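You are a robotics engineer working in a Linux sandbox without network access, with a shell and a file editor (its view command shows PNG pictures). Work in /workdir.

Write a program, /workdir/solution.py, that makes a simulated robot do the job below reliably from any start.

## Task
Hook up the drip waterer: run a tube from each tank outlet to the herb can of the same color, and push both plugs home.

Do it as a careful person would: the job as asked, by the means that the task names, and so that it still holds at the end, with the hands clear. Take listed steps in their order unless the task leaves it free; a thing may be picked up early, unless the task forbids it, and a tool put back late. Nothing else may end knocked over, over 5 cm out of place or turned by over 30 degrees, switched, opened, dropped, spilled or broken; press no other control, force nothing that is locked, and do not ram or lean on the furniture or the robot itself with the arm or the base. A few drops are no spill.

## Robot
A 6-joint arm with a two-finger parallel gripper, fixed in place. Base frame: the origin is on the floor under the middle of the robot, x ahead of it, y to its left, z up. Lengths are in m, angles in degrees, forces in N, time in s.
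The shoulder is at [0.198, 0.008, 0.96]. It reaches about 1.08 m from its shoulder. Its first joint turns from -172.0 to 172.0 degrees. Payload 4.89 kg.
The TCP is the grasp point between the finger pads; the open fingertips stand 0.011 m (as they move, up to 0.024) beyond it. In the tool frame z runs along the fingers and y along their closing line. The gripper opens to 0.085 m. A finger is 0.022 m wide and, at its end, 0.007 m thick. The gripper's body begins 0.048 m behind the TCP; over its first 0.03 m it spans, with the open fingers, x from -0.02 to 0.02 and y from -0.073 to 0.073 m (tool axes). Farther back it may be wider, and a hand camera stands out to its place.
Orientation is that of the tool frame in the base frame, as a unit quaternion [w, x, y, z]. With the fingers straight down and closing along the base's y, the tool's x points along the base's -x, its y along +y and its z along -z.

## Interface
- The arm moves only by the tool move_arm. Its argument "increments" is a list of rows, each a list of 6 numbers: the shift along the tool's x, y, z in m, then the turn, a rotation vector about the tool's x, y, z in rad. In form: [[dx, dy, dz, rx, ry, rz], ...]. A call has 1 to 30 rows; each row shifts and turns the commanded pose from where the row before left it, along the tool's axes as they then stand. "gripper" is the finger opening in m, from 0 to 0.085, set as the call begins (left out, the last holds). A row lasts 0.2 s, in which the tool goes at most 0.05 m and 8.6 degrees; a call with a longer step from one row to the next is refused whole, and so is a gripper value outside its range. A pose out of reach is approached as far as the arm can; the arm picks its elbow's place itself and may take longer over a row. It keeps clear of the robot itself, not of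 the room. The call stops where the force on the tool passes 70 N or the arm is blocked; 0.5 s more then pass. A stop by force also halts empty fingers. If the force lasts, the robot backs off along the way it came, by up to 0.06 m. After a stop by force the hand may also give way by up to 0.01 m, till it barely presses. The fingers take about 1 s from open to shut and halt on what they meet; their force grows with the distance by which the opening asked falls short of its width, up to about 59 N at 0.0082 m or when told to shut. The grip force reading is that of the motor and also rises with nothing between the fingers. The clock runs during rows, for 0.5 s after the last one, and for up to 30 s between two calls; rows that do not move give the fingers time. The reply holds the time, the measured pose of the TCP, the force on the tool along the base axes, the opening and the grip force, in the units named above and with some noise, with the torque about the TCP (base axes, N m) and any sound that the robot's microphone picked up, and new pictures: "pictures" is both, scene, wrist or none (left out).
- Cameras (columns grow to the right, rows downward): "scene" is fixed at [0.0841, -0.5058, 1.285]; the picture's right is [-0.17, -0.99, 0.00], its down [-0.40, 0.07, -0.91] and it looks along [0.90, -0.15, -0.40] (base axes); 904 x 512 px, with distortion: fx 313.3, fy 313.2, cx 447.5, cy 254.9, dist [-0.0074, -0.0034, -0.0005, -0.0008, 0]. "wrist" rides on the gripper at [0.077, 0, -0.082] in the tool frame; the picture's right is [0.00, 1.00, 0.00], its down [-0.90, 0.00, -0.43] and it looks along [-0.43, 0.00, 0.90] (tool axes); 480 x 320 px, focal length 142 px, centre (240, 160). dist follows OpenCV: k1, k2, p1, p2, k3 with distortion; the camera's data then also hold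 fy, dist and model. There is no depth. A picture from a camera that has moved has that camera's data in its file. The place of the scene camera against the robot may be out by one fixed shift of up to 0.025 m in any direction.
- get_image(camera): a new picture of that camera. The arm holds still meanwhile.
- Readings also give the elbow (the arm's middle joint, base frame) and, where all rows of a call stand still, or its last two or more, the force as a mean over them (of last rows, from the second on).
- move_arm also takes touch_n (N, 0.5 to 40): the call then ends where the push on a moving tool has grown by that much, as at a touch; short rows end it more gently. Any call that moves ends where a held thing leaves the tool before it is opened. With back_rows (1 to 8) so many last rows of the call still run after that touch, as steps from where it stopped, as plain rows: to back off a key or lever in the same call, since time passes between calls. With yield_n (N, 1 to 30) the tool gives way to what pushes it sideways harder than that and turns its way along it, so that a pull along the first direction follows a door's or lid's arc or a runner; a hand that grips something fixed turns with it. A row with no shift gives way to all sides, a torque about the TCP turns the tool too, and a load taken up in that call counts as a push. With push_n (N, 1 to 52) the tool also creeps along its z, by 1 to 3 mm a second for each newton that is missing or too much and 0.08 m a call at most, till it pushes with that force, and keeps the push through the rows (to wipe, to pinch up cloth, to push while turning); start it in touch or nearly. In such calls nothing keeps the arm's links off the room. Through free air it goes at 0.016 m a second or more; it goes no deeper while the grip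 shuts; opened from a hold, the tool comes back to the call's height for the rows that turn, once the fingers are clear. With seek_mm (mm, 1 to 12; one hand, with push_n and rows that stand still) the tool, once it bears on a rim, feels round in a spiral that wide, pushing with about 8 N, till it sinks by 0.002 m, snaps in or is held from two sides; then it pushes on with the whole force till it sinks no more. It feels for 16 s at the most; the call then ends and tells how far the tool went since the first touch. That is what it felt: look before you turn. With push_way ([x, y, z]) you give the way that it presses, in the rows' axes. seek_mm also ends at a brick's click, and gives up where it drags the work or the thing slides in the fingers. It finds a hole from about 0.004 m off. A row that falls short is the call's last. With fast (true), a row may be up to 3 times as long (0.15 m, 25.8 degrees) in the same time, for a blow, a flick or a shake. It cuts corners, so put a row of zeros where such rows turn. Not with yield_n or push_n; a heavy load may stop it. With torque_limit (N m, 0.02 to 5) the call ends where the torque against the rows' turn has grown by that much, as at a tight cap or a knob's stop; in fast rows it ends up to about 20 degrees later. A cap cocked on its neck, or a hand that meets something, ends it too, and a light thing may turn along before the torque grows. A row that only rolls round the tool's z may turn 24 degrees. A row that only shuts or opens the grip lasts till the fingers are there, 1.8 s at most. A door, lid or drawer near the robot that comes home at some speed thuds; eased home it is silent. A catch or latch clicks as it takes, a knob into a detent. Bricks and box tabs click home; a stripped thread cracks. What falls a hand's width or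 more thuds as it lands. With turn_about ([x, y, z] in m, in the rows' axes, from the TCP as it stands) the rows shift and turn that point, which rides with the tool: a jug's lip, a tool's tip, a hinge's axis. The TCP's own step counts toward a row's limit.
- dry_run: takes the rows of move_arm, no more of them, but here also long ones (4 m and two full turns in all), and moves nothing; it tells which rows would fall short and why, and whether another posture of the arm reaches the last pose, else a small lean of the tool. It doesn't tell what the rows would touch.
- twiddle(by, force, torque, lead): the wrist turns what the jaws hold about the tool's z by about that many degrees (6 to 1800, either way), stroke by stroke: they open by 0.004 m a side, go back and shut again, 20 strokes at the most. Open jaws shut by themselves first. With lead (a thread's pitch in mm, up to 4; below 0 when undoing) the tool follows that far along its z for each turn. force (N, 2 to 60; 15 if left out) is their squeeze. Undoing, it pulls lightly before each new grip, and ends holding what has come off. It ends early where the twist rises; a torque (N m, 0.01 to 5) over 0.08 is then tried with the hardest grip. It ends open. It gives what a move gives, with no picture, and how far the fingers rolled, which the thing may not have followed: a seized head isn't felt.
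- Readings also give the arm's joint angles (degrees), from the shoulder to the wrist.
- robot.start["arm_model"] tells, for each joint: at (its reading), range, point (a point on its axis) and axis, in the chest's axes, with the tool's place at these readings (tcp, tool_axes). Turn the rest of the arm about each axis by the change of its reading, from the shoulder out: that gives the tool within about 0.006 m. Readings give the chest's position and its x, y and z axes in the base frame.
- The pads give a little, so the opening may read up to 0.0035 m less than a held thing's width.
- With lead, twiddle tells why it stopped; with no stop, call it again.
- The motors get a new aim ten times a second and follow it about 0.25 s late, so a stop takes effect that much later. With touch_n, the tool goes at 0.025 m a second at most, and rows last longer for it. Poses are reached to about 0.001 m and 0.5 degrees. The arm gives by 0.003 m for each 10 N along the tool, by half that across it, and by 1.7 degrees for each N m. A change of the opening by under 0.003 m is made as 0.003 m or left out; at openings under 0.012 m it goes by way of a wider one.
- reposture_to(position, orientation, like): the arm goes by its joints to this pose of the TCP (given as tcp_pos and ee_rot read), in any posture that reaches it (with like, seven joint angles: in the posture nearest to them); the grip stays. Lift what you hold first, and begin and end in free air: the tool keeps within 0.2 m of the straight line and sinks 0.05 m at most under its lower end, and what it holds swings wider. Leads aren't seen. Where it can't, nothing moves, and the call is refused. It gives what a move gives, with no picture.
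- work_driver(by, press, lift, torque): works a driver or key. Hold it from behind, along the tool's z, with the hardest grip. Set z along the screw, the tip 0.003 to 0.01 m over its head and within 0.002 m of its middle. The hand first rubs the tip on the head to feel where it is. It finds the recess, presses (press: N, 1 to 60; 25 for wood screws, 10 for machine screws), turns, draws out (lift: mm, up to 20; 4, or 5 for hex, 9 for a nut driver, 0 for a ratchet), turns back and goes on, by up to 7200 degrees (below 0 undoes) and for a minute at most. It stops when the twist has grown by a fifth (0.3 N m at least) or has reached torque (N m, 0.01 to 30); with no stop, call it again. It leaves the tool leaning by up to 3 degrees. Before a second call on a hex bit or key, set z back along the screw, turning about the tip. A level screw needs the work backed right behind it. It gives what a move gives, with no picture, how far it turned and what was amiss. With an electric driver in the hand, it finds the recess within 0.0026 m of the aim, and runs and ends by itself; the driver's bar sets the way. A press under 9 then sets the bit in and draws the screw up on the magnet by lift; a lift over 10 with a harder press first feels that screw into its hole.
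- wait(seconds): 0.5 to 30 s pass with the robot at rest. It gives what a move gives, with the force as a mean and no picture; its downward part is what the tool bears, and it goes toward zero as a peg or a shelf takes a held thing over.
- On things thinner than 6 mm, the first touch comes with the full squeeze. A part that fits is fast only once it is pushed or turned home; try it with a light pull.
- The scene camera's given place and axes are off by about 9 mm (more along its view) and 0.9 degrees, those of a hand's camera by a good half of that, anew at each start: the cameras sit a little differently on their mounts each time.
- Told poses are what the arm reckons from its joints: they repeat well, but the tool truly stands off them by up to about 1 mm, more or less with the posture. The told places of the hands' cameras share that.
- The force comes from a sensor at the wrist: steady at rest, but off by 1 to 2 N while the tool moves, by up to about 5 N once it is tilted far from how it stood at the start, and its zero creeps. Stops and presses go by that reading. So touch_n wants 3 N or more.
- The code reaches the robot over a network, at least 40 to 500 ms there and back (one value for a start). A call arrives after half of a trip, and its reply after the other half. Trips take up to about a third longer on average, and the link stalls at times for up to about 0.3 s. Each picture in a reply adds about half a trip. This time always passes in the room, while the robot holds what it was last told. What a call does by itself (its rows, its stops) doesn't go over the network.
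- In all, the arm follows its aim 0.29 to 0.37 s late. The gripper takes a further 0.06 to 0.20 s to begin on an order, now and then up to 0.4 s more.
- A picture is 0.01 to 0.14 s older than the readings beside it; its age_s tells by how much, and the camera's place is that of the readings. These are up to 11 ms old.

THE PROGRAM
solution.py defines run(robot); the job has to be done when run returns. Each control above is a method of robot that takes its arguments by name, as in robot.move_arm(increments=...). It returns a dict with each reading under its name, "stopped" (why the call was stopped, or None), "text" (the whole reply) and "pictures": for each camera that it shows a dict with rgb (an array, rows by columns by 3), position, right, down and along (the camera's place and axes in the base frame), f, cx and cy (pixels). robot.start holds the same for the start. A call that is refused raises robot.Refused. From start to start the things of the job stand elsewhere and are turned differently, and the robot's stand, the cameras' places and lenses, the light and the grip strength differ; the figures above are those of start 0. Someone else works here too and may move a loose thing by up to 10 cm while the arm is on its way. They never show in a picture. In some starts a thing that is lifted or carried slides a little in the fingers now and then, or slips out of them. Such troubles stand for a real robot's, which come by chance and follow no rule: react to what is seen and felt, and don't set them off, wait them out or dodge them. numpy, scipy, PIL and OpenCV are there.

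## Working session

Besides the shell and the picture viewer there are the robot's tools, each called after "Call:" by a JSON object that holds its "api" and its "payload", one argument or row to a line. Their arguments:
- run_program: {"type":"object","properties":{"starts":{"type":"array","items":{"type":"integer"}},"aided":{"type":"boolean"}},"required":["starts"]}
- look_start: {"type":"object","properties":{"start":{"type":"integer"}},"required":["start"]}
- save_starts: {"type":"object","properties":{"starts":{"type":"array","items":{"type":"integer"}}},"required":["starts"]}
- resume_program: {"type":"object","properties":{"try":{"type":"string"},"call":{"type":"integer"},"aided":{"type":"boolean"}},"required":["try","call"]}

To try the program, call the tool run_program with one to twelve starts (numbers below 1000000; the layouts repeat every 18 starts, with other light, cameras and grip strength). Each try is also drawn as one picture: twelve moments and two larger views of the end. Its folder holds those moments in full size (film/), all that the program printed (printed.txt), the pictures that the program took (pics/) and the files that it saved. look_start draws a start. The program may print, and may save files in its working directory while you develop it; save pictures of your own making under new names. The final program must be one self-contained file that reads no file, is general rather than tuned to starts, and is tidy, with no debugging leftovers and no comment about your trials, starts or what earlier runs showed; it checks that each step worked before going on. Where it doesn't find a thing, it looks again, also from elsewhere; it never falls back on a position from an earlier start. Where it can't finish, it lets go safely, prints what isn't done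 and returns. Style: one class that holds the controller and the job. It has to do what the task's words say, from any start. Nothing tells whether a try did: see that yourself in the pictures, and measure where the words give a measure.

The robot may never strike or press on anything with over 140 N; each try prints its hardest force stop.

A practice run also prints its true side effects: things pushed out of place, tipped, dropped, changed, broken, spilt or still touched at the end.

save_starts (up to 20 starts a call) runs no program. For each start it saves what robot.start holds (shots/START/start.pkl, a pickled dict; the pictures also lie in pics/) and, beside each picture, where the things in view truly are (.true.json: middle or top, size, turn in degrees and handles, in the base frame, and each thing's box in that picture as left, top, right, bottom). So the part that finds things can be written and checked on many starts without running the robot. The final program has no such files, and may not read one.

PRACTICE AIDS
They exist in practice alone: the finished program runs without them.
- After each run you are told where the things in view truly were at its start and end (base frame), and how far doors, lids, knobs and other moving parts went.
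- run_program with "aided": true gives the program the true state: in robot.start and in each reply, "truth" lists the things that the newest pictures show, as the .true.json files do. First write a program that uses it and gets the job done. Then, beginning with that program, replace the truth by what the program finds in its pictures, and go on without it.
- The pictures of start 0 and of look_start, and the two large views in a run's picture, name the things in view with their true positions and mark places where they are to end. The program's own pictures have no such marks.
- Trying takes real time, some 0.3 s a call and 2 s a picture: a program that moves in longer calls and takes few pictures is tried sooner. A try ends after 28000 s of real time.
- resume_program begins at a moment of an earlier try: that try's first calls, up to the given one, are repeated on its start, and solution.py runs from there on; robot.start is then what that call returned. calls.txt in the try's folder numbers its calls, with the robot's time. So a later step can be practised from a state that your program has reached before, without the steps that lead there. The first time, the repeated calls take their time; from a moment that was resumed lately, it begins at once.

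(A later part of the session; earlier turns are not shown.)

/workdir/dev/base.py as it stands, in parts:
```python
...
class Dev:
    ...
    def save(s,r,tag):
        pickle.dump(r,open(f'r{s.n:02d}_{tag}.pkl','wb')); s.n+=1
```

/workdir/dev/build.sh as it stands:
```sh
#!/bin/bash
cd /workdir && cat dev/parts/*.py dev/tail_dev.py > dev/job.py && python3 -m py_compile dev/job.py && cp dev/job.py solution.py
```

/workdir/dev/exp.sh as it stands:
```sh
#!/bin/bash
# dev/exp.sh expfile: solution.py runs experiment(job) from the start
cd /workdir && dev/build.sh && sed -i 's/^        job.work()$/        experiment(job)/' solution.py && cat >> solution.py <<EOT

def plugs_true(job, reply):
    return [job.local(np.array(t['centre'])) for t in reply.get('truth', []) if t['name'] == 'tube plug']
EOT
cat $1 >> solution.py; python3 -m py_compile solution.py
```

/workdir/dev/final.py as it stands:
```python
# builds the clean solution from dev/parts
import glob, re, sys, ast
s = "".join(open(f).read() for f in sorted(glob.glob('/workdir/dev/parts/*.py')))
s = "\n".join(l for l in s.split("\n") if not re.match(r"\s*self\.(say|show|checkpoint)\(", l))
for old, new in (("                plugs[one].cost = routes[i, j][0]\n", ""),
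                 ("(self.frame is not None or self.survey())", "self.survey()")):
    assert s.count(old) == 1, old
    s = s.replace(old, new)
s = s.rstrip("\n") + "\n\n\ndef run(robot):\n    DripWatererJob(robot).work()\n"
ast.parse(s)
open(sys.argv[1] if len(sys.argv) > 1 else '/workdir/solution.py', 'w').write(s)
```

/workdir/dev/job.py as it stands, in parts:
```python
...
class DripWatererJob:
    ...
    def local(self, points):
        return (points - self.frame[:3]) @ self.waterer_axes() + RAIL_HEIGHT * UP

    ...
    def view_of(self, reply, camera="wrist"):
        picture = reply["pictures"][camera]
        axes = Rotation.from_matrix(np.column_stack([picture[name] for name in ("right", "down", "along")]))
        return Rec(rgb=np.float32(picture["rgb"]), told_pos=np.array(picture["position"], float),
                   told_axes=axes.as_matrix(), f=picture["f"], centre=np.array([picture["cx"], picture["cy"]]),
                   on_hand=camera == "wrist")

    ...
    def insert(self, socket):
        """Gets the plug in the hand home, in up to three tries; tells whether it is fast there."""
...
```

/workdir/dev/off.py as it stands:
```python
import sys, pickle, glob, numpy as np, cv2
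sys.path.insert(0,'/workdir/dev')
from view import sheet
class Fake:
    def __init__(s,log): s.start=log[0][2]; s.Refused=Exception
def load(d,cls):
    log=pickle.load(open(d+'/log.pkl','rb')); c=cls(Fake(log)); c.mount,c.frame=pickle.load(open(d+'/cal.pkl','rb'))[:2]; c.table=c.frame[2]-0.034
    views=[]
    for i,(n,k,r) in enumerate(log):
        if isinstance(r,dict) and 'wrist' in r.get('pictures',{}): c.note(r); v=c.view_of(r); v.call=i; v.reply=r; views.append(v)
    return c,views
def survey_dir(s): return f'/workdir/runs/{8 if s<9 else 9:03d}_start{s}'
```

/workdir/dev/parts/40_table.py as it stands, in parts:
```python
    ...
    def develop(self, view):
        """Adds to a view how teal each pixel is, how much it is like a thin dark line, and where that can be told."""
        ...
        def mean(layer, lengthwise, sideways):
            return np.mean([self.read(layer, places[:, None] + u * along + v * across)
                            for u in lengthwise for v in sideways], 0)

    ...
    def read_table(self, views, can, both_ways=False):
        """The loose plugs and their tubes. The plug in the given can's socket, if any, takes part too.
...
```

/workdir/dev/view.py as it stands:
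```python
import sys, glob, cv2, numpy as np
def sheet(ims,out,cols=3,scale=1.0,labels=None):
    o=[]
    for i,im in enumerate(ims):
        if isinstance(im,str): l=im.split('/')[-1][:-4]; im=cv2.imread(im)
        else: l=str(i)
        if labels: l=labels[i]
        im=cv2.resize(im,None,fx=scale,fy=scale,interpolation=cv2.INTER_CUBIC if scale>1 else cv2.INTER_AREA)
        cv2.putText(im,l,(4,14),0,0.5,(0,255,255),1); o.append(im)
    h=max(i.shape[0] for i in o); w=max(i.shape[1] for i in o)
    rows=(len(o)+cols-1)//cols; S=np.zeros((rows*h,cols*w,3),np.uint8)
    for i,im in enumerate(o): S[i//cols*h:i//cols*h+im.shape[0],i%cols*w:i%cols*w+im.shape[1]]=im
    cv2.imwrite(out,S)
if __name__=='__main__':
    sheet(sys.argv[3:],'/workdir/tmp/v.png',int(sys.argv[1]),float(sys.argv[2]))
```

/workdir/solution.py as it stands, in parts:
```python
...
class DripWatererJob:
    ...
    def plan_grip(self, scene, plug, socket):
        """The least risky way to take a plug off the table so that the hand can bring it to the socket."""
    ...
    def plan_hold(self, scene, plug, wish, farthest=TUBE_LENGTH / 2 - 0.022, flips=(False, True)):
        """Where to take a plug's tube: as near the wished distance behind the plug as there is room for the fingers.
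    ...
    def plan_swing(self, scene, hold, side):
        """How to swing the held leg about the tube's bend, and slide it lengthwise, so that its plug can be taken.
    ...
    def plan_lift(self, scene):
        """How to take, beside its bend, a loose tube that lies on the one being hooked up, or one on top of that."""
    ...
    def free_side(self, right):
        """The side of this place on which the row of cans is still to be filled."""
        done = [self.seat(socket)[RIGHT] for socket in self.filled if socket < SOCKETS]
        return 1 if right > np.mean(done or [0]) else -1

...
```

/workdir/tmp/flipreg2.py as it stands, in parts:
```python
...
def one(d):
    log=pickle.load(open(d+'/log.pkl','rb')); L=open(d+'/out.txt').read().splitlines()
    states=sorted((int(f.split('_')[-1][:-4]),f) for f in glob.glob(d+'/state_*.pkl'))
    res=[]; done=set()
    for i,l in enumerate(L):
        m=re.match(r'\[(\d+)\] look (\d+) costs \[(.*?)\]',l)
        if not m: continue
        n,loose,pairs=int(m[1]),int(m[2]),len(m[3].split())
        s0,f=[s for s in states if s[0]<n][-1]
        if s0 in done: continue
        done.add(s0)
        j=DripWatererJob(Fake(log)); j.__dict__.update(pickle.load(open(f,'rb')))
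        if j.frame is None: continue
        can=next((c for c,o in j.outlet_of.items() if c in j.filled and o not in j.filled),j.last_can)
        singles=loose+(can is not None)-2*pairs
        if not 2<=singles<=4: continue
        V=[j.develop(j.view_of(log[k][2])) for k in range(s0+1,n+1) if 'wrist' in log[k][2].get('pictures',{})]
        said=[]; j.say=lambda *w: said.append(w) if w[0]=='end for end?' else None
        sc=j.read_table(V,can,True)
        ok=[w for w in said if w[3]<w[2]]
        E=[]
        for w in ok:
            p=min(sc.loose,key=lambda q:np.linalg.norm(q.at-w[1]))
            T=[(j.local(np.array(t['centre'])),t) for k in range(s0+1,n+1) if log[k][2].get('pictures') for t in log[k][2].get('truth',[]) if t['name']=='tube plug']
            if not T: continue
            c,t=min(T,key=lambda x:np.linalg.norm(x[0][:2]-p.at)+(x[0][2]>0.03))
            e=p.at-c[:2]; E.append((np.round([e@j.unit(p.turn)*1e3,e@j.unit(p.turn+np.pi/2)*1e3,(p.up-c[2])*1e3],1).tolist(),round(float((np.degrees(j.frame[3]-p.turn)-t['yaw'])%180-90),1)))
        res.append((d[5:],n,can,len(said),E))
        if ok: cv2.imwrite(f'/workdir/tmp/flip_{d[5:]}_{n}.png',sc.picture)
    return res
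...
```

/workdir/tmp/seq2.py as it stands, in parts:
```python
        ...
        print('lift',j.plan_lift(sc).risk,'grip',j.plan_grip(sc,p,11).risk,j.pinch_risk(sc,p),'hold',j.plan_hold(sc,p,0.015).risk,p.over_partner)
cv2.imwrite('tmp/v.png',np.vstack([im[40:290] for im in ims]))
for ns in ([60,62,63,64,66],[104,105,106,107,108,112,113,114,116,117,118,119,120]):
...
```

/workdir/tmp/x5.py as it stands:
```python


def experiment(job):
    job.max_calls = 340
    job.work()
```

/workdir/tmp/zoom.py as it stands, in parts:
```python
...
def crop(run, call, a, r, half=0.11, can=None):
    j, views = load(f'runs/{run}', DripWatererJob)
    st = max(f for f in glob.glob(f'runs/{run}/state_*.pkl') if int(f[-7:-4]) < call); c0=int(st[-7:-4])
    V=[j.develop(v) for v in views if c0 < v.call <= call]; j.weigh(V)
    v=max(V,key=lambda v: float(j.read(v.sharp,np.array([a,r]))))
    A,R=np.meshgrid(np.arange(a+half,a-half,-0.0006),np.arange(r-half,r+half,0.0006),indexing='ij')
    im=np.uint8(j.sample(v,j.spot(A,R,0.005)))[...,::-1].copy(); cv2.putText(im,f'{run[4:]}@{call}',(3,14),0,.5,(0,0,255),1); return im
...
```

```bash
cd /workdir; python3 dev/final.py; cp solution.py keep/final_v11.py; cp -r dev/parts keep/parts_v11; grep -n -E 'say\(|pickle|open\(|traceback|checkpoint|imwrite|truth' solution.py; diff keep/final_v10.py solution.py | grep '^>' | cut -c3-; md5sum solution.py
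```

```text
        """The plugs that lie about, on the table or on top of others; each rules out the fits that overlap it.

        Each plug also has its best fit the other way round.
        """

        def refined(i, facing):
            near = (np.linalg.norm(centres - centres[i], axis=1) < 0.006) & (ups == ups[i])
            alike = np.where(near[:, None] & (along @ facing > 0.95), fit, -np.inf)
            share = np.maximum(alike - alike.max() + 0.08, 0)
            way = share.sum(0) @ along
            return Rec(at=share.sum(1) @ centres / share.sum(), turn=np.arctan2(way[1], way[0]), up=ups[i])

            plugs.append(Rec(**vars(refined(i, along[k])), end_for_end=refined(i, -along[k])))
    def sort_out(self, views, chart, found, can):
        """Works out which of the plugs that were found share a tube, and which tube lies under which."""
        loose = [Rec(**vars(plug)) for plug in found]
        return Rec(loose=loose, seated=seated, tubes=tubes, chart=chart, views=views)

    def read_table(self, views, can, both_ways=False):
        """The loose plugs and their tubes. The plug in the given can's socket, if any, takes part too.

        A plug whose nose touches another tube can look end for end, so one without a partner may be tried both ways.
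        """
        self.weigh(views)
        self.table = self.table or self.measure_table(views)
        found = self.find_plugs(views)
        chart = np.stack([self.blend(views, lambda view: np.minimum(2.5 * (1 - view.dark) ** 2, 2.5 - 2 * view.teal),
                                     lambda view: view.lit, up, unseen=0.7) for up in LEVELS], -1)
        scene = self.sort_out(views, chart, found, can)
        for n in range(len(found) if both_ways else 0):
            if scene.loose[n].partner is None and 2 <= sum(len(tube.ends) == 1 for tube in scene.tubes) <= 4:
                turned = found[:n] + [found[n].end_for_end] + found[n + 1:]
                other = self.sort_out(views, chart, turned, can)
                if len(other.tubes) < len(scene.tubes):
                    scene, found = other, turned
        scene.dark = self.blend(views, lambda view: view.dark, lambda view: view.lit, TUBE_RADIUS + 0.001)
        return scene
            scene = self.read_table(views, can, both_ways=again % 2 == 1)
61388e303a812c5a494fbec1c88d6afc  solution.py
```

Call:
{"api": "run_program", "payload": {
  "starts": [1056,1057,1058,1059,1060,1061,1062,1063,1064,1065,1066,1069],
  "aided": false
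}}

```text
start 1056: the program ran to its end; ended at 2586 s after 803 calls; force stops 1, the hardest at 78 N; side effects: none; picture: runs/058_start1056/film.png
truly, at the start (base frame, m): drip tube middle [0.284, 0.442, 0.744]; tube plug middle [0.37, 0.511, 0.747], turned -61.0 degrees; tube plug middle [0.393, 0.451, 0.748], turned -75.0 degrees; drip tube middle [0.381, 0.458, 0.743]; tube plug middle [0.452, 0.534, 0.747], turned -58.0 degrees; tube plug middle [0.486, 0.499, 0.747], turned -59.0 degrees; drip tube middle [0.484, 0.353, 0.746]; tube plug middle [0.526, 0.451, 0.747], turned 160.0 degrees; tube plug middle [0.545, 0.433, 0.749], turned 135.0 degrees; drip tube middle [0.51, 0.353, 0.749]; tube plug middle [0.595, 0.406, 0.748], turned 131.0 degrees; tube plug middle [0.614, 0.375, 0.747], turned 95.0 degrees; drip tube middle [0.61, 0.187, 0.743]; tube plug middle [0.657, 0.282, 0.747], turned -37.0 degrees; tube plug middle [0.689, 0.261, 0.747], turned -38.0 degrees; drip tube middle [0.594, 0.122, 0.745]
truly, at the end (base frame, m): drip tube middle [0.649, 0.33, 0.84]; tube plug middle [0.77, 0.39, 0.898], turned -46.0 degrees; tube plug middle [0.609, 0.409, 0.774], turned -44.0 degrees; drip tube middle [0.576, 0.428, 0.832]; tube plug middle [0.634, 0.525, 0.898], turned -45.0 degrees; tube plug middle [0.654, 0.364, 0.774], turned -45.0 degrees; drip tube middle [0.563, 0.411, 0.835]; tube plug middle [0.679, 0.48, 0.898], turned 135.0 degrees; tube plug middle [0.518, 0.5, 0.774], turned 135.0 degrees; drip tube middle [0.703, 0.334, 0.867]; tube plug middle [0.725, 0.435, 0.898], turned -45.0 degrees; tube plug middle [0.744, 0.273, 0.774], turned 134.0 degrees; drip tube middle [0.517, 0.479, 0.846]; tube plug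 middle [0.563, 0.455, 0.774], turned -45.0 degrees; tube plug middle [0.588, 0.57, 0.898], turned -44.0 degrees; drip tube middle [0.734, 0.242, 0.845]
All tubes are hooked up.

start 1057: the program ran to its end; ended at 1502 s after 526 calls; force stops 0; side effects: none; picture: runs/058_start1057/film.png
truly, at the start (base frame, m): drip tube middle [0.142, 0.361, 0.743]; tube plug middle [0.094, 0.457, 0.747], turned 16.0 degrees; tube plug middle [0.132, 0.468, 0.747], turned 16.0 degrees; drip tube middle [0.144, 0.492, 0.743]; tube plug middle [0.073, 0.576, 0.747], turned 13.0 degrees; tube plug middle [0.112, 0.585, 0.747], turned 13.0 degrees; drip tube middle [0.237, 0.578, 0.743]; tube plug middle [0.145, 0.634, 0.747], turned 48.0 degrees; tube plug middle [0.172, 0.664, 0.747], turned 48.0 degrees; drip tube middle [0.34, 0.582, 0.743]; tube plug middle [0.26, 0.654, 0.747], turned 38.0 degrees; tube plug middle [0.292, 0.678, 0.747], turned 38.0 degrees; drip tube middle [0.438, 0.68, 0.743]; tube plug middle [0.334, 0.706, 0.747], turned 66.0 degrees; tube plug middle [0.35, 0.742, 0.747], turned 66.0 degrees; drip tube middle [0.355, 0.71, 0.744]
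truly, at the end (base frame, m): drip tube middle [0.079, 0.575, 0.838]; tube plug middle [-0.005, 0.659, 0.898], turned 45.0 degrees; tube plug middle [0.111, 0.634, 0.774], turned 45.0 degrees; drip tube middle [0.227, 0.734, 0.826]; tube plug middle [0.157, 0.68, 0.774], turned 46.0 degrees; drip tube middle [0.138, 0.645, 0.833]; tube plug middle [0.04, 0.705, 0.898], turned 45.0 degrees; tube plug middle [0.202, 0.725, 0.774], turned 45.0 degrees; drip tube middle [0.153, 0.628, 0.832]; tube plug middle [0.066, 0.589, 0.774], turned 46.0 degrees; tube plug middle [0.086, 0.75, 0.898], turned 44.0 degrees; drip tube middle [0.315, 0.791, 0.835]; tube plug middle [0.221, 0.886, 0.898], turned 44.0 degrees; tube plug middle [0.337, 0.86, 0.774], turned 45.0 degrees; drip tube middle [0.264, 0.747, 0.851]; tube plug middle [0.292, 0.815, 0.774], turned 44.0 degrees
All tubes are hooked up.

start 1058: the program ran to its end; ended at 1967 s after 640 calls; force stops 0; side effects: none; picture: runs/058_start1058/film.png
truly, at the start (base frame, m): drip tube middle [0.732, -0.471, 0.743]; tube plug middle [0.787, -0.56, 0.747], turned -162.0 degrees; tube plug middle [0.751, -0.579, 0.747], turned -161.0 degrees; drip tube middle [0.667, -0.44, 0.744]; tube plug middle [0.682, -0.543, 0.747], turned 179.0 degrees; tube plug middle [0.661, -0.547, 0.747], turned -175.0 degrees; drip tube middle [0.532, -0.37, 0.745]; tube plug middle [0.577, -0.467, 0.747], turned -170.0 degrees; tube plug middle [0.526, -0.48, 0.747], turned -170.0 degrees; drip tube middle [0.5, -0.363, 0.745]; tube plug middle [0.465, -0.464, 0.748], turned 148.0 degrees; tube plug middle [0.431, -0.444, 0.747], turned 150.0 degrees; drip tube middle [0.351, -0.357, 0.743]; tube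 plug middle [0.386, -0.459, 0.747], turned -172.0 degrees; tube plug middle [0.346, -0.465, 0.747], turned -172.0 degrees; drip tube middle [0.154, -0.516, 0.743]
truly, at the end (base frame, m): drip tube middle [0.554, -0.542, 0.841]; tube plug middle [0.637, -0.57, 0.774], turned -179.0 degrees; drip tube middle [0.638, -0.553, 0.837]; tube plug middle [0.637, -0.67, 0.898], turned 180.0 degrees; tube plug middle [0.573, -0.57, 0.774], turned 179.0 degrees; drip tube middle [0.542, -0.553, 0.845]; tube plug middle [0.573, -0.67, 0.898], turned 180.0 degrees; tube plug middle [0.445, -0.57, 0.774], turned 180.0 degrees; drip tube middle [0.418, -0.537, 0.829]; tube plug middle [0.509, -0.57, 0.774], turned -179.0 degrees; tube plug middle [0.381, -0.67, 0.898], turned -180.0 degrees; drip tube middle [0.296, -0.542, 0.839]; tube plug middle [0.253, -0.67, 0.898], turned 180.0 degrees; tube plug middle [0.381, -0.57, 0.774], turned -179.0 degrees; drip tube middle [0.308, -0.546, 0.849]; tube plug middle [0.253, -0.57, 0.774], turned 179.0 degrees
All tubes are hooked up.

start 1059: the program ran to its end; ended at 1725 s after 563 calls; force stops 0; side effects: none; picture: runs/058_start1059/film.png
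truly, at the start (base frame, m): drip tube middle [0.48, 0.03, 0.743]; tube plug middle [0.585, 0.053, 0.747], turned -88.0 degrees; tube plug middle [0.586, 0.013, 0.747], turned -88.0 degrees; drip tube middle [0.599, -0.026, 0.743]; tube plug middle [0.695, 0.022, 0.747], turned -74.0 degrees; tube plug middle [0.706, -0.017, 0.747], turned -74.0 degrees; drip tube middle [0.542, -0.116, 0.743]; tube plug middle [0.641, -0.074, 0.747], turned -78.0 degrees; tube plug middle [0.649, -0.113, 0.747], turned -78.0 degrees; drip tube middle [0.597, -0.187, 0.743]; tube plug middle [0.701, -0.162, 0.747], turned -88.0 degrees; tube plug middle [0.703, -0.202, 0.747], turned -88.0 degrees; drip tube middle [0.573, -0.29, 0.743]; tube plug middle [0.678, -0.267, 0.747], turned -88.0 degrees; tube plug middle [0.679, -0.306, 0.747], turned -88.0 degrees; drip tube middle [0.567, -0.384, 0.743]
truly, at the end (base frame, m): drip tube middle [0.701, -0.011, 0.837]; tube plug middle [0.82, -0.013, 0.898], turned -90.0 degrees; tube plug middle [0.72, -0.077, 0.774], turned -90.0 degrees; drip tube middle [0.706, -0.223, 0.838]; tube plug middle [0.82, -0.269, 0.898], turned -91.0 degrees; tube plug middle [0.72, -0.141, 0.774], turned -89.0 degrees; drip tube middle [0.686, -0.103, 0.832]; tube plug middle [0.72, -0.013, 0.774], turned -90.0 degrees; tube plug middle [0.82, -0.141, 0.898], turned -90.0 degrees; drip tube middle [0.709, -0.105, 0.834]; tube plug middle [0.82, -0.077, 0.898], turned -90.0 degrees; tube plug middle [0.72, -0.205, 0.774], turned -90.0 degrees; drip tube middle [0.683, -0.338, 0.841]; tube plug middle [0.82, -0.333, 0.898], turned -90.0 degrees; tube plug middle [0.72, -0.397, 0.774], turned -91.0 degrees; drip tube middle [0.707, -0.37, 0.836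]
All tubes are hooked up.

start 1060: the program ran to its end; ended at 1666 s after 560 calls; force stops 0; side effects: none; picture: runs/058_start1060/film.png
truly, at the start (base frame, m): drip tube middle [0.284, 0.628, 0.743]; tube plug middle [0.385, 0.663, 0.747], turned -82.0 degrees; tube plug middle [0.391, 0.623, 0.747], turned -82.0 degrees; drip tube middle [0.295, 0.43, 0.743]; tube plug middle [0.37, 0.507, 0.747], turned -55.0 degrees; tube plug middle [0.393, 0.474, 0.747], turned -55.0 degrees; drip tube middle [0.383, 0.433, 0.744]; tube plug middle [0.47, 0.499, 0.747], turned -68.0 degrees; tube plug middle [0.484, 0.462, 0.747], turned -68.0 degrees; drip tube middle [0.438, 0.331, 0.744]; tube plug middle [0.516, 0.4, 0.747], turned -58.0 degrees; tube plug middle [0.529, 0.388, 0.748], turned -51.0 degrees; drip tube middle [0.511, 0.339, 0.743]; tube plug middle [0.613, 0.385, 0.747], turned -75.0 degrees; tube plug middle [0.615, 0.337, 0.747], turned -76.0 degrees; drip tube middle [0.59, 0.2, 0.743]
truly, at the end (base frame, m): drip tube middle [0.485, 0.494, 0.841]; tube plug middle [0.608, 0.551, 0.898], turned -46.0 degrees; tube plug middle [0.448, 0.57, 0.774], turned -44.0 degrees; drip tube middle [0.433, 0.558, 0.836]; tube plug middle [0.518, 0.641, 0.898], turned -45.0 degrees; tube plug middle [0.493, 0.525, 0.774], turned -45.0 degrees; drip tube middle [0.591, 0.417, 0.833]; tube plug middle [0.699, 0.46, 0.898], turned -46.0 degrees; tube plug middle [0.538, 0.48, 0.774], turned -44.0 degrees; drip tube middle [0.588, 0.388, 0.82]; tube plug middle [0.654, 0.505, 0.898], turned -44.0 degrees; tube plug middle [0.673, 0.344, 0.774], turned -46.0 degrees; drip tube middle [0.651, 0.314, 0.843]; tube plug middle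 [0.744, 0.415, 0.898], turned -46.0 degrees; tube plug middle [0.719, 0.299, 0.774], turned -46.0 degrees; drip tube middle [0.506, 0.47, 0.844]
All tubes are hooked up.

start 1061: the program ran to its end; ended at 2356 s after 828 calls; force stops 0; side effects: dr tube2 a on the floor; dr tube2 b on the floor; dr tube3 a on the floor; dr tube3 b on the floor; picture: runs/058_start1061/film.png
truly, at the start (base frame, m): drip tube middle [0.561, -0.236, 0.743]; tube plug middle [0.667, -0.251, 0.747], turned -109.0 degrees; tube plug middle [0.654, -0.289, 0.747], turned -109.0 degrees; drip tube middle [0.472, -0.281, 0.743]; tube plug middle [0.548, -0.357, 0.747], turned -146.0 degrees; tube plug middle [0.515, -0.38, 0.747], turned -146.0 degrees; drip tube middle [0.358, -0.31, 0.744]; tube plug middle [0.436, -0.381, 0.747], turned -142.0 degrees; tube plug middle [0.414, -0.401, 0.747], turned -140.0 degrees; drip tube middle [0.382, -0.377, 0.744]; tube plug middle [0.471, -0.438, 0.747], turned -134.0 degrees; tube plug middle [0.456, -0.448, 0.747], turned -123.0 degrees; drip tube middle [0.342, -0.426, 0.745]; tube plug middle [0.395, -0.521, 0.747], turned -159.0 degrees; tube plug middle [0.36, -0.528, 0.747], turned -158.0 degrees; drip tube middle [0.167, -0.714, 0.743]
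truly, at the end (base frame, m): drip tube middle [0.402, -0.506, 0.842]; tube plug middle [0.46, -0.628, 0.898], turned -135.0 degrees; tube plug middle [0.48, -0.467, 0.774], turned -134.0 degrees; drip tube middle [0.494, -0.431, 0.832]; tube plug middle [0.596, -0.493, 0.898], turned -135.0 degrees; tube plug middle [0.435, -0.512, 0.774], turned -136.0 degrees; drip tube middle [0.311, -0.591, 0.851]; tube plug middle [0.37, -0.719, 0.897], turned 43.0 degrees; tube plug middle [0.39, -0.558, 0.774], turned -134.0 degrees; drip tube middle [0.317, -0.603, 0.85]; tube plug middle [0.415, -0.674, 0.898], turned -135.0 degrees; tube plug middle [0.299, -0.648, 0.774], turned -135.0 degrees; drip tube middle [0.395, -0.539, 0.834]; tube plug middle [0.345, -0.603, 0.774], turned -136.0 degrees; tube plug middle [0.506, -0.583, 0.898], turned -134.0 degrees; seed cup middle [-0.028, -0.728, 0.763], turned -135.0 degrees
Not done: cans [1, 2], counted from the left, are not hooked up.

start 1062: the program ran to its end; ended at 1405 s after 477 calls; force stops 0; side effects: none; picture: runs/058_start1062/film.png
truly, at the start (base frame, m): drip tube middle [0.51, 0.044, 0.743]; tube plug middle [0.615, 0.024, 0.747], turned -111.0 degrees; tube plug middle [0.601, -0.014, 0.747], turned -111.0 degrees; drip tube middle [0.534, -0.17, 0.743]; tube plug middle [0.626, -0.115, 0.747], turned -70.0 degrees; tube plug middle [0.64, -0.153, 0.747], turned -70.0 degrees; drip tube middle [0.466, -0.236, 0.743]; tube plug middle [0.569, -0.206, 0.747], turned -84.0 degrees; tube plug middle [0.573, -0.246, 0.747], turned -84.0 degrees; drip tube middle [0.555, -0.298, 0.745]; tube plug middle [0.642, -0.234, 0.747], turned -62.0 degrees; tube plug middle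 [0.658, -0.27, 0.747], turned -64.0 degrees; drip tube middle [0.549, -0.368, 0.744]; tube plug middle [0.652, -0.375, 0.747], turned -107.0 degrees; tube plug middle [0.65, -0.414, 0.747], turned -105.0 degrees; drip tube middle [0.449, -0.514, 0.743]
truly, at the end (base frame, m): drip tube middle [0.653, -0.192, 0.842]; tube plug middle [0.77, -0.241, 0.898], turned -91.0 degrees; tube plug middle [0.669, -0.113, 0.774], turned -89.0 degrees; drip tube middle [0.654, -0.111, 0.836]; tube plug middle [0.77, -0.113, 0.898], turned -90.0 degrees; tube plug middle [0.67, -0.177, 0.774], turned -90.0 degrees; drip tube middle [0.636, -0.343, 0.832]; tube plug middle [0.77, -0.305, 0.898], turned -91.0 degrees; tube plug middle [0.67, -0.433, 0.774], turned -91.0 degrees; drip tube middle [0.678, -0.464, 0.837]; tube plug middle [0.67, -0.369, 0.774], turned 91.0 degrees; tube plug middle [0.77, -0.497, 0.898], turned 89.0 degrees; drip tube middle [0.657, -0.341, 0.836]; tube plug middle [0.67, -0.241, 0.774], turned -90.0 degrees; tube plug middle [0.769, -0.369, 0.898], turned -90.0 degrees; drip tube middle [0.641, -0.226, 0.844]
All tubes are hooked up.

start 1063: the program ran to its end; ended at 1557 s after 539 calls; force stops 0; side effects: none; picture: runs/058_start1063/film.png
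truly, at the start (base frame, m): drip tube middle [0.377, -0.319, 0.744]; tube plug middle [0.435, -0.407, 0.748], turned -157.0 degrees; tube plug middle [0.407, -0.422, 0.747], turned -154.0 degrees; drip tube middle [0.442, -0.399, 0.743]; drip tube middle [0.227, -0.53, 0.743]; tube plug middle [0.333, -0.537, 0.747], turned -99.0 degrees; tube plug middle [0.326, -0.576, 0.747], turned -99.0 degrees; drip tube middle [0.147, -0.563, 0.746]; tube plug middle [0.253, -0.589, 0.747], turned 82.0 degrees; tube plug middle [0.237, -0.603, 0.749], turned 56.0 degrees; drip tube middle [0.109, -0.607, 0.743]; tube plug middle [0.211, -0.632, 0.747], turned -119.0 degrees; tube plug middle [0.191, -0.685, 0.747], turned -124.0 degrees; drip tube middle [0.046, -0.586, 0.744]; tube plug middle [0.123, -0.658, 0.748], turned -146.0 degrees; tube plug middle [0.08, -0.693, 0.747], turned -153.0 degrees
truly, at the end (base frame, m): drip tube middle [0.41, -0.512, 0.838]; tube plug middle [0.5, -0.589, 0.898], turned -135.0 degrees; tube plug middle [0.384, -0.563, 0.774], turned -135.0 degrees; drip tube middle [0.352, -0.558, 0.84]; tube plug middle [0.41, -0.679, 0.898], turned -135.0 degrees; tube plug middle [0.429, -0.518, 0.774], turned -134.0 degrees; drip tube middle [0.275, -0.657, 0.839]; tube plug middle [0.339, -0.609, 0.774], turned -134.0 degrees; drip tube middle [0.245, -0.665, 0.847]; tube plug middle [0.203, -0.744, 0.774], turned 44.0 degrees; drip tube middle [0.175, -0.722, 0.838]; tube plug middle [0.274, -0.815, 0.898], turned -135.0 degrees; tube plug middle [0.158, -0.789, 0.774], turned -135.0 degrees; drip tube middle [0.331, -0.576, 0.842]; tube plug middle [0.294, -0.654, 0.774], turned -136.0 degrees; tube plug middle [0.455, -0.634, 0.898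], turned -135.0 degrees
All tubes are hooked up.

start 1064: the program ran to its end; ended at 1873 s after 579 calls; force stops 0; side effects: none; picture: runs/058_start1064/film.png
truly, at the start (base frame, m): drip tube middle [0.735, -0.123, 0.742]; tube plug middle [0.787, -0.217, 0.747], turned -162.0 degrees; tube plug middle [0.749, -0.229, 0.747], turned -162.0 degrees; drip tube middle [0.55, -0.234, 0.743]; tube plug middle [0.655, -0.254, 0.747], turned -111.0 degrees; tube plug middle [0.641, -0.291, 0.747], turned -111.0 degrees; drip tube middle [0.356, -0.27, 0.743]; tube plug middle [0.447, -0.326, 0.748], turned -132.0 degrees; tube plug middle [0.421, -0.356, 0.747], turned -132.0 degrees; drip tube middle [0.455, -0.324, 0.743]; tube plug middle [0.52, -0.41, 0.747], turned -153.0 degrees; tube plug middle [0.484, -0.428, 0.747], turned -153.0 degrees; drip tube middle [0.321, -0.401, 0.743]; tube plug middle [0.411, -0.459, 0.747], turned -134.0 degrees; tube plug middle [0.383, -0.488, 0.747], turned -134.0 degrees; drip tube middle [0.273, -0.501, 0.743]
truly, at the end (base frame, m): drip tube middle [0.629, -0.292, 0.839]; tube plug middle [0.712, -0.376, 0.898], turned -135.0 degrees; tube plug middle [0.596, -0.351, 0.774], turned -136.0 degrees; drip tube middle [0.472, -0.434, 0.841]; tube plug middle [0.531, -0.558, 0.898], turned -134.0 degrees; tube plug middle [0.551, -0.397, 0.774], turned -134.0 degrees; drip tube middle [0.571, -0.369, 0.828]; tube plug middle [0.667, -0.422, 0.898], turned -135.0 degrees; tube plug middle [0.506, -0.441, 0.774], turned -135.0 degrees; drip tube middle [0.382, -0.526, 0.842]; tube plug middle [0.44, -0.648, 0.898], turned -134.0 degrees; tube plug middle [0.46, -0.487, 0.774], turned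 -134.0 degrees; drip tube middle [0.553, -0.346, 0.83]; tube plug middle [0.641, -0.306, 0.774], turned -134.0 degrees; tube plug middle [0.621, -0.467, 0.898], turned -134.0 degrees; drip tube middle [0.466, -0.47, 0.835]
All tubes are hooked up.

start 1065: the program ran to its end; ended at 1293 s after 488 calls; force stops 0; side effects: none; picture: runs/058_start1065/film.png
truly, at the start (base frame, m): drip tube middle [0.572, -0.274, 0.743]; tube plug middle [0.642, -0.355, 0.747], turned -150.0 degrees; tube plug middle [0.608, -0.375, 0.747], turned -150.0 degrees; drip tube middle [0.47, -0.283, 0.743]; tube plug middle [0.53, -0.372, 0.747], turned -156.0 degrees; tube plug middle [0.493, -0.388, 0.747], turned -156.0 degrees; drip tube middle [0.426, -0.414, 0.743]; tube plug middle [0.52, -0.464, 0.747], turned -128.0 degrees; tube plug middle [0.496, -0.496, 0.747], turned -128.0 degrees; drip tube middle [0.359, -0.457, 0.743]; tube plug middle [0.436, -0.532, 0.747], turned -145.0 degrees; tube plug middle [0.404, -0.555, 0.747], turned -145.0 degrees; drip tube middle [0.29, -0.492, 0.743]; tube plug middle [0.339, -0.588, 0.747], turned -164.0 degrees; tube plug middle [0.3, -0.599, 0.747], turned -164.0 degrees; drip tube middle [0.164, -0.605, 0.743]
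truly, at the end (base frame, m): drip tube middle [0.494, -0.486, 0.841]; tube plug middle [0.551, -0.608, 0.898], turned -135.0 degrees; tube plug middle [0.57, -0.447, 0.774], turned -134.0 degrees; drip tube middle [0.558, -0.435, 0.838]; tube plug middle [0.641, -0.518, 0.898], turned -135.0 degrees; tube plug middle [0.525, -0.492, 0.774], turned -135.0 degrees; drip tube middle [0.416, -0.589, 0.836]; tube plug middle [0.461, -0.699, 0.898], turned -136.0 degrees; tube plug middle [0.48, -0.538, 0.774], turned -134.0 degrees; drip tube middle [0.315, -0.651, 0.841]; tube plug middle [0.415, -0.744, 0.898], turned -136.0 degrees; tube plug middle [0.299, -0.719, 0.774], turned -135.0 degrees; drip tube middle [0.471, -0.506, 0.845]; tube plug middle [0.435, -0.583, 0.774], turned -136.0 degrees; tube plug middle [0.596, -0.563, 0.898], turned -135.0 degrees; drip tube middle [0.309, -0.689, 0.835]
All tubes are hooked up.

start 1066: the program ran to its end; ended at 1557 s after 530 calls; force stops 0; side effects: none; picture: runs/058_start1066/film.png
truly, at the start (base frame, m): drip tube middle [0.673, 0.21, 0.743]; tube plug middle [0.779, 0.196, 0.747], turned -108.0 degrees; tube plug middle [0.767, 0.158, 0.747], turned -108.0 degrees; drip tube middle [0.586, -0.007, 0.743]; tube plug middle [0.676, 0.051, 0.747], turned -68.0 degrees; tube plug middle [0.691, 0.014, 0.747], turned -68.0 degrees; drip tube middle [0.55, -0.111, 0.743]; tube plug middle [0.634, -0.044, 0.747], turned -63.0 degrees; tube plug middle [0.653, -0.08, 0.747], turned -63.0 degrees; drip tube middle [0.532, -0.196, 0.744]; tube plug middle [0.619, -0.134, 0.747], turned -64.0 degrees; tube plug middle [0.63, -0.157, 0.748], turned -58.0 degrees; drip tube middle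 [0.567, -0.221, 0.744]; tube plug middle [0.674, -0.218, 0.747], turned -99.0 degrees; tube plug middle [0.669, -0.254, 0.747], turned -98.0 degrees; drip tube middle [0.564, -0.349, 0.745]
truly, at the end (base frame, m): drip tube middle [0.703, -0.042, 0.842]; tube plug middle [0.82, -0.091, 0.898], turned -91.0 degrees; tube plug middle [0.72, 0.037, 0.774], turned -89.0 degrees; drip tube middle [0.704, 0.04, 0.834]; tube plug middle [0.82, 0.037, 0.898], turned -90.0 degrees; tube plug middle [0.72, -0.027, 0.774], turned -90.0 degrees; drip tube middle [0.708, -0.195, 0.833]; tube plug middle [0.72, -0.091, 0.774], turned -90.0 degrees; tube plug middle [0.82, -0.219, 0.898], turned -90.0 degrees; drip tube middle [0.712, -0.301, 0.835]; tube plug middle [0.82, -0.347, 0.898], turned -91.0 degrees; tube plug middle [0.72, -0.219, 0.774], turned -89.0 degrees; drip tube middle [0.69, -0.075, 0.844]; tube plug middle [0.72, -0.155, 0.774], turned -91.0 degrees; tube plug middle [0.82, -0.027, 0.898], turned -91.0 degrees; drip tube middle [0.697, -0.191, 0.827]
All tubes are hooked up.

start 1069: the program ran to its end; ended at 1376 s after 491 calls; force stops 0; side effects: none; picture: runs/058_start1069/film.png
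truly, at the start (base frame, m): drip tube middle [0.528, -0.038, 0.743]; tube plug middle [0.627, -0.079, 0.747], turned -124.0 degrees; tube plug middle [0.605, -0.113, 0.747], turned -124.0 degrees; drip tube middle [0.539, -0.203, 0.743]; tube plug middle [0.643, -0.175, 0.747], turned -85.0 degrees; tube plug middle [0.646, -0.215, 0.747], turned -85.0 degrees; drip tube middle [0.484, -0.294, 0.743]; tube plug middle [0.573, -0.234, 0.747], turned -67.0 degrees; tube plug middle [0.589, -0.271, 0.747], turned -67.0 degrees; drip tube middle [0.474, -0.38, 0.744]; tube plug middle [0.568, -0.333, 0.747], turned -74.0 degrees; tube plug middle [0.58, -0.362, 0.748], turned -71.0 degrees; drip tube middle [0.519, -0.415, 0.744]; tube plug middle [0.628, -0.435, 0.747], turned -108.0 degrees; tube plug middle [0.605, -0.474, 0.747], turned -111.0 degrees; drip tube middle [0.542, -0.56, 0.743]
truly, at the end (base frame, m): drip tube middle [0.652, -0.166, 0.842]; tube plug middle [0.77, -0.163, 0.898], turned -90.0 degrees; tube plug middle [0.67, -0.227, 0.774], turned -90.0 degrees; drip tube middle [0.635, -0.394, 0.832]; tube plug middle [0.77, -0.355, 0.898], turned -88.0 degrees; tube plug middle [0.669, -0.483, 0.774], turned -91.0 degrees; drip tube middle [0.662, -0.373, 0.835]; tube plug middle [0.77, -0.419, 0.898], turned -91.0 degrees; tube plug middle [0.67, -0.291, 0.774], turned -89.0 degrees; drip tube middle [0.648, -0.236, 0.844]; tube plug middle [0.67, -0.163, 0.774], turned -90.0 degrees; tube plug middle [0.77, -0.291, 0.898], turned -90.0 degrees; drip tube middle [0.647, -0.267, 0.831]; tube plug middle [0.67, -0.355, 0.774], turned -91.0 degrees; tube plug middle [0.77, -0.227, 0.898], turned -89.0 degrees; drip tube middle [0.657, -0.52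, 0.837]
All tubes are hooked up.
```

```bash
cd /workdir; cat > tmp/seq3.py <<'E'
import sys,glob,json; sys.path.insert(0,'/workdir/dev')
from off import *; from job import *
from PIL import Image
ref,d=sys.argv[1],sys.argv[2]+'/pics/'
log=pickle.load(open(ref+'/log.pkl','rb')); j=DripWatererJob(Fake(log))
j.__dict__.update(pickle.load(open(sorted(glob.glob(ref+'/state_0*'))[1],'rb'))); j.mount=np.zeros(6); j.say=lambda *a:None
def view(n):
    c=json.load(open(d+'%03d_wrist.json'%n)); c['rgb']=np.array(Image.open(d+'%03d_wrist.png'%n).convert('RGB'))
    return j.view_of({'pictures':{'wrist':c}})
if __name__=='__main__':
    out=[]; 
    for f in sorted(glob.glob(d+'*_wrist.json')):
        c=json.load(open(f)); p=j.local(np.array(c['position'])); n=int(f.split('/')[-1][:-11])
        if p[2]<0.175 or p[0]>-0.05: out.append('%d:%d,%d,%d'%(n,*np.round(p*100)))
        elif abs(p[1])<0.02: out.append('[%d]'%n)
    print(' '.join(out))
E
python3 tmp/seq3.py runs/053_start2015 runs/058_start1061
```

```text
[1] [4] [5] 15:-16,-7,16 17:-16,7,16 21:-2,33,27 [25] 29:-2,-34,27 34:-21,18,12 42:-14,13,11 62:-2,33,27 [66] 70:-2,-34,27 75:-16,15,11 83:-4,0,23 100:-2,33,27 [103] 107:-2,-34,27 112:-5,35,12 120:-14,19,11 154:-2,33,27 [157] 160:-2,-34,27 166:-10,17,13 173:-3,13,24 [192] 196:-2,-34,27 200:-15,2,14 [215] 218:-2,-34,27 223:-18,1,12 231:-14,6,11 [249] 252:-2,-34,27 268:-14,-4,14 280:-2,-34,27 [283] 302:-2,-34,27 [305] 323:-30,-13,16 329:-2,-34,27 [332] 351:-27,-3,17 [365] 368:-2,-34,27 385:-18,21,12 391:-4,19,23 406:-4,19,23 [434] 437:-2,-34,27 453:-15,-18,12 459:-14,0,11 [477] 480:-2,-34,27 496:-18,-4,12 502:-4,-13,23 517:-2,-34,27 [520] 537:-11,-27,11 544:-14,-7,11 559:-2,-34,27 [562] 580:-18,-12,12 587:-4,6,23 [606] [626] [645] [665] [684] [704] [723] [743] [762] [782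] [801] [820] [840] [859] [879]
```

```bash
cd /workdir; cat > tmp/seq4.py <<'E'
import sys; sys.path.insert(0,'/workdir/tmp')
from seq3 import *
N=sorted(int(f.split('/')[-1][:-11]) for f in glob.glob(d+'*_wrist.json'))
ims=[]
for spec in sys.argv[3:]:
    n,filled,can=spec.split(':'); k=N.index(int(n)); j.filled=set(eval(filled)); j.strangers=[]; can=eval(can)
    V=[j.develop(view(m)) for m in N[k-2:k+3]]
    sc=j.read_table(V,can); im=sc.picture[20:300,:480].copy(); cv2.putText(im,n,(5,15),0,0.5,(0,255,255)); ims.append(im)
    print(n,len(sc.loose),[(round(t.line[:,1].mean(),2),round(o.line[:,1].mean(),2)) for t in sc.tubes for o in t.lies_under])
ims+=[ims[0]*0]*(-len(ims)%3)
cv2.imwrite('tmp/v.png',np.vstack([np.hstack(ims[i:i+3]) for i in range(0,len(ims),3)]))
E
python3 tmp/seq4.py runs/053_start2015 runs/058_start1061 '192:[5,10,6,12]:None' '215:[5,10,6,12]:None' '249:[5,10,6,12,4]:4' '283:[5,10,6,12,4]:4' '305:[5,10,6,12,4]:4' '332:[5,10,6,12,4]:4' '365:[5,10,6,12,4]:4' '434:[5,10,6,12,4,13]:None' '477:[5,10,6,12,4,13,3]:3'
```

```text
192 10 [(np.float64(0.01), np.float64(-0.06)), (np.float64(-0.06), np.float64(-0.09)), (np.float64(-0.06), np.float64(0.01))]
215 9 [(np.float64(-0.09), np.float64(-0.06)), (np.float64(0.02), np.float64(-0.06)), (np.float64(0.02), np.float64(-0.06)), (np.float64(-0.06), np.float64(-0.09)), (np.float64(-0.06), np.float64(0.02))]
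249 8 [(np.float64(-0.05), np.float64(-0.08))]
283 5 []
305 6 [(np.float64(0.02), np.float64(0.01)), (np.float64(0.01), np.float64(0.02))]
332 4 []
365 4 []
434 4 []
477 3 []
```

View /workdir/tmp/v.png

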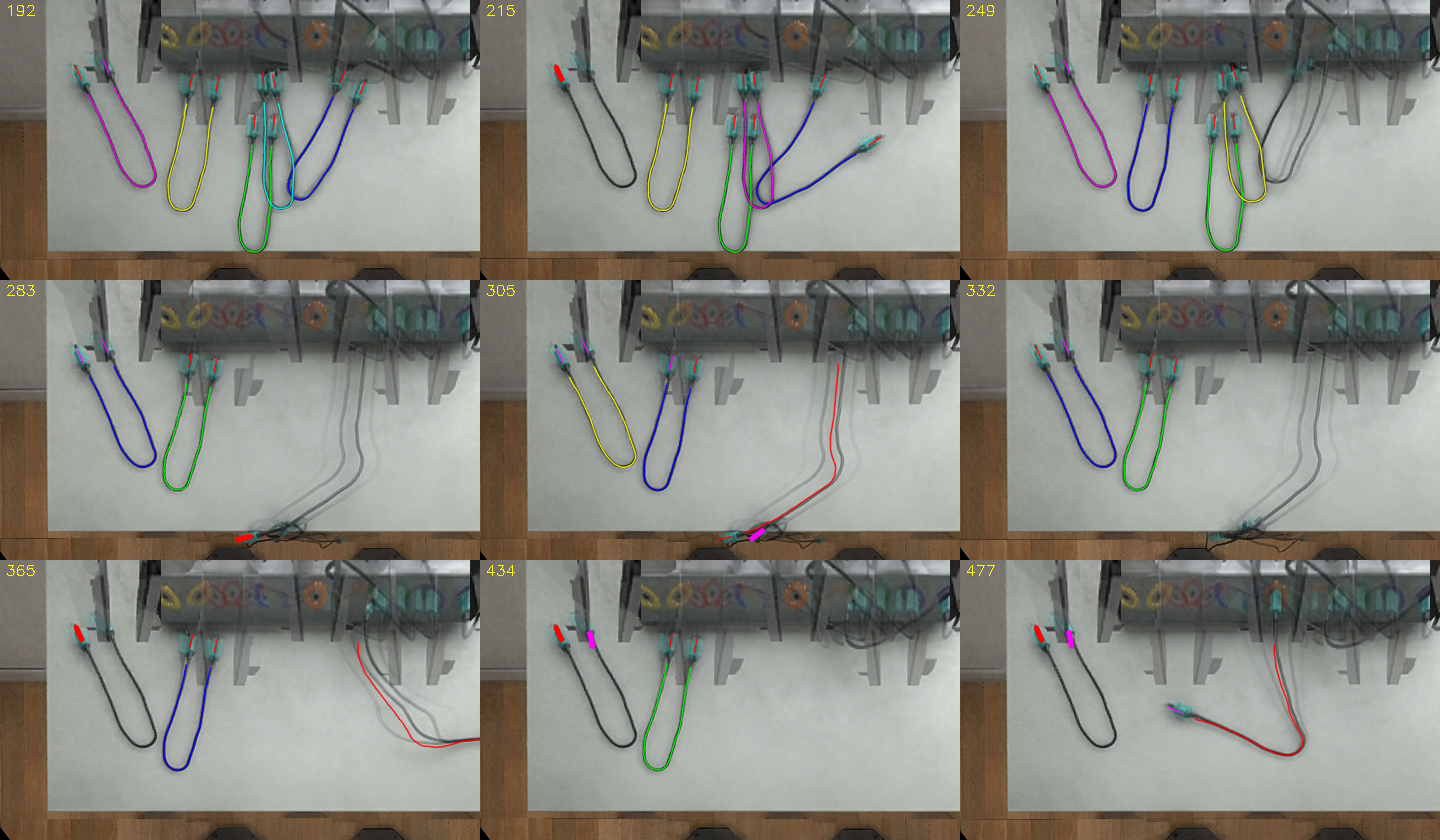

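```bash
cd /workdir; sed -i 's/340/14/' tmp/x5.py; dev/exp.sh tmp/x5.py; python3 - <<'E'
from PIL import Image
ims=[]
for n,box in ((192,(150,60,330,200)),(249,(150,60,330,200)),(268,(120,20,360,207))):
    im=Image.open('runs/058_start1061/pics/%03d_wrist.png'%n).rotate(180); b=(480-box[2],320-box[3],480-box[0],320-box[1])
    ims.append(im.crop(b).resize((480,373),Image.LANCZOS))
M=Image.new('RGB',(1440,373)); [M.paste(im,(480*i,0)) for i,im in enumerate(ims)]; M.save('tmp/v.png')
E
```

```text
(no output)
```

Call:
{"api": "run_program", "payload": {
  "starts": [1061],
  "aided": true
}}

```text
start 1061: the program ran to its end; ended at 118 s after 43 calls; force stops 0; side effects: none; picture: runs/059_start1061/film.png
truly, at the start (base frame, m): drip tube middle [0.561, -0.236, 0.743]; tube plug middle [0.667, -0.251, 0.747], turned -109.0 degrees; tube plug middle [0.654, -0.289, 0.747], turned -109.0 degrees; drip tube middle [0.472, -0.281, 0.743]; tube plug middle [0.548, -0.357, 0.747], turned -146.0 degrees; tube plug middle [0.515, -0.38, 0.747], turned -146.0 degrees; drip tube middle [0.358, -0.31, 0.744]; tube plug middle [0.436, -0.381, 0.747], turned -142.0 degrees; tube plug middle [0.414, -0.401, 0.747], turned -140.0 degrees; drip tube middle [0.382, -0.377, 0.744]; tube plug middle [0.471, -0.438, 0.747], turned -134.0 degrees; tube plug middle [0.456, -0.448, 0.747], turned -123.0 degrees; drip tube middle [0.342, -0.426, 0.745]; tube plug middle [0.395, -0.521, 0.747], turned -159.0 degrees; tube plug middle [0.36, -0.528, 0.747], turned -158.0 degrees; drip tube middle [0.167, -0.714, 0.743]
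truly, at the end (base frame, m): drip tube middle [0.561, -0.236, 0.743]; tube plug middle [0.667, -0.251, 0.747], turned -109.0 degrees; tube plug middle [0.654, -0.289, 0.747], turned -109.0 degrees; drip tube middle [0.472, -0.281, 0.743]; tube plug middle [0.548, -0.357, 0.747], turned -146.0 degrees; tube plug middle [0.515, -0.38, 0.747], turned -146.0 degrees; drip tube middle [0.358, -0.31, 0.744]; tube plug middle [0.436, -0.381, 0.747], turned -142.0 degrees; tube plug middle [0.414, -0.401, 0.747], turned -140.0 degrees; drip tube middle [0.382, -0.377, 0.744]; tube plug middle [0.471, -0.438, 0.747], turned -134.0 degrees; tube plug middle [0.456, -0.448, 0.747], turned -123.0 degrees; drip tube middle [0.342, -0.426, 0.745]; tube plug middle [0.395, -0.521, 0.747], turned -159.0 degrees; tube plug middle [0.36, -0.528, 0.747], turned -158.0 degrees; drip tube middle [0.167, -0.714, 0.743]
Stopped: too many calls
Not done: cans [1, 2, 3, 4, 5, 6, 7], counted from the left, are not hooked up.
```

View /workdir/tmp/v.png

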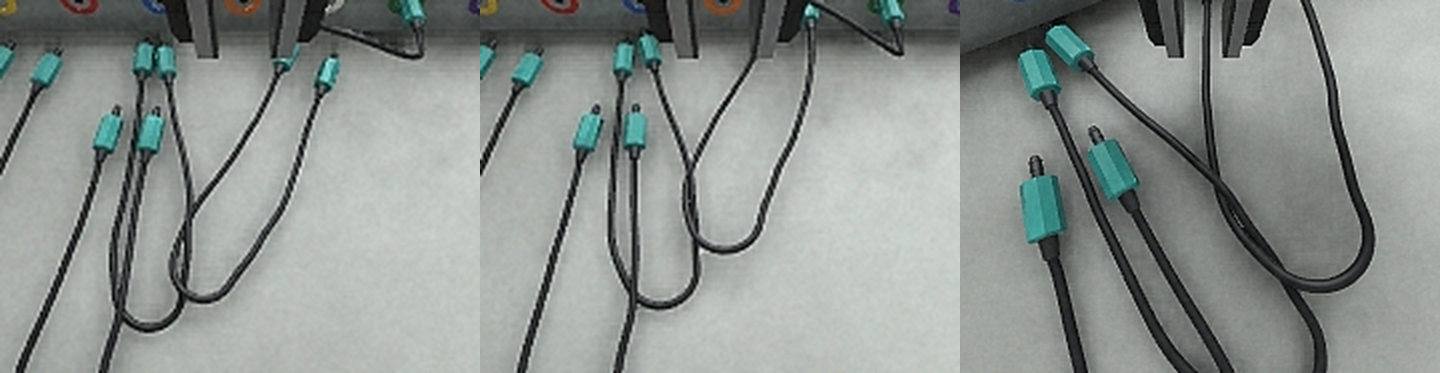

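```bash
cd /workdir; cp keep/final_v11.py solution.py; cat > tmp/seq5.py <<'E'
import sys,glob,json; sys.path.insert(0,'/workdir/dev')
from off import *; from job import *
from PIL import Image
ref,d='runs/059_start1061','runs/058_start1061/pics/'
log=pickle.load(open(ref+'/log.pkl','rb')); j=DripWatererJob(Fake(log))
j.__dict__.update(pickle.load(open(sorted(glob.glob(ref+'/state_0*'))[1],'rb'))); j.say=lambda *a:print(*a)
def view(n):
    c=json.load(open(d+'%03d_wrist.json'%n)); c['rgb']=np.array(Image.open(d+'%03d_wrist.png'%n).convert('RGB'))
    return j.view_of({'pictures':{'wrist':c}})
N=sorted(int(f.split('/')[-1][:-11]) for f in glob.glob(d+'*_wrist.json'))
np.set_printoptions(precision=3,suppress=True,linewidth=160)
ns=[n for n in N if 240<n<268]; print(ns)
j.filled={5,10,6,12,4}; j.strangers=[]; j.in_vain=0
sc=j.read_table([j.develop(view(n)) for n in ns],4,True)
p=sc.seated.partner
print(len(sc.loose),p and (p.at,p.up,p.doubt,np.degrees(p.turn),p.over_partner),[(round(t.line[:,1].mean(),2),round(o.line[:,1].mean(),2)) for t in sc.tubes for o in t.lies_under])
lift=j.plan_lift(sc); print('lift',lift.risk,getattr(lift,'pose',None))
print('grip',j.plan_grip(sc,p,13).risk)
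h=j.plan_hold(sc,p,0.015); print('hold',h.risk,h.pose,h.behind); sw=j.plan_swing(sc,h,j.free_side(0.064)); print(sw.cost,np.array(sw.way))
print(j.local(view(268).told_pos), j.local(view(268).told_pos-view(268).told_axes@[0,0,0]))
print([(n,j.local(view(n).told_pos)) for n in N if 268<n<286])
cv2.imwrite('tmp/v.png',cv2.resize(sc.picture[30:290,120:480],None,fx=2,fy=2))
E
python3 tmp/seq5.py; grep -n '' runs/058_start1061/calls.txt | sed -n 225,262p | cut -d: -f2 | awk '{printf "%s:%s ",$1,$2}'
```

```text
[247, 248, 249, 250, 251, 252, 256, 258, 259, 260, 261, 262, 263, 264]
9 (array([-0.029, -0.058]), np.float64(0.0075), np.float64(0.7432275972097795), np.float64(-15.208995242349788), 0) [(np.float64(-0.03), np.float64(0.01)), (np.float64(-0.03), np.float64(-0.08))]
lift inf None
grip 7.477716237177322
hold 1.3868800013628457 [-0.072 -0.044  0.007 -0.355  0.     0.   ] 0.05
2.3048315295710085 [[-0.072 -0.044  0.025 -0.355  0.     0.   ]
 [-0.099 -0.074  0.025 -0.695  0.     0.   ]
 [-0.134 -0.093  0.025 -1.035  0.     0.   ]
 [-0.173 -0.1    0.025 -1.376  0.     0.   ]
 [-0.212 -0.093  0.025 -1.716  0.     0.   ]]
[-0.145 -0.037  0.14 ] [-0.145 -0.037  0.14 ]
[(280, array([-0.019, -0.337,  0.27 ])), (281, array([-0.233, -0.29 ,  0.237])), (282, array([-0.263, -0.146,  0.246])), (283, array([-0.234, -0.   ,  0.238])), (285, array([-0.263,  0.144,  0.246]))]
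225:687.0 226:688.9 227:691.2 228:698.9 229:702.2 230:703.3 231:704.8 232:706.9 233:708.5 234:710.4 235:715.7 236:718.8 237:721.0 238:723.3 239:725.5 240:727.8 241:729.6 242:730.9 243:734.6 244:737.1 245:739.8 246:742.0 247:744.3 248:746.5 249:748.8 250:751.0 251:753.7 252:761.1 253:762.4 254:767.1 255:770.0 256:773.0 257:775.2 258:777.5 259:779.7 260:782.0 261:784.2 262:785.5 
```

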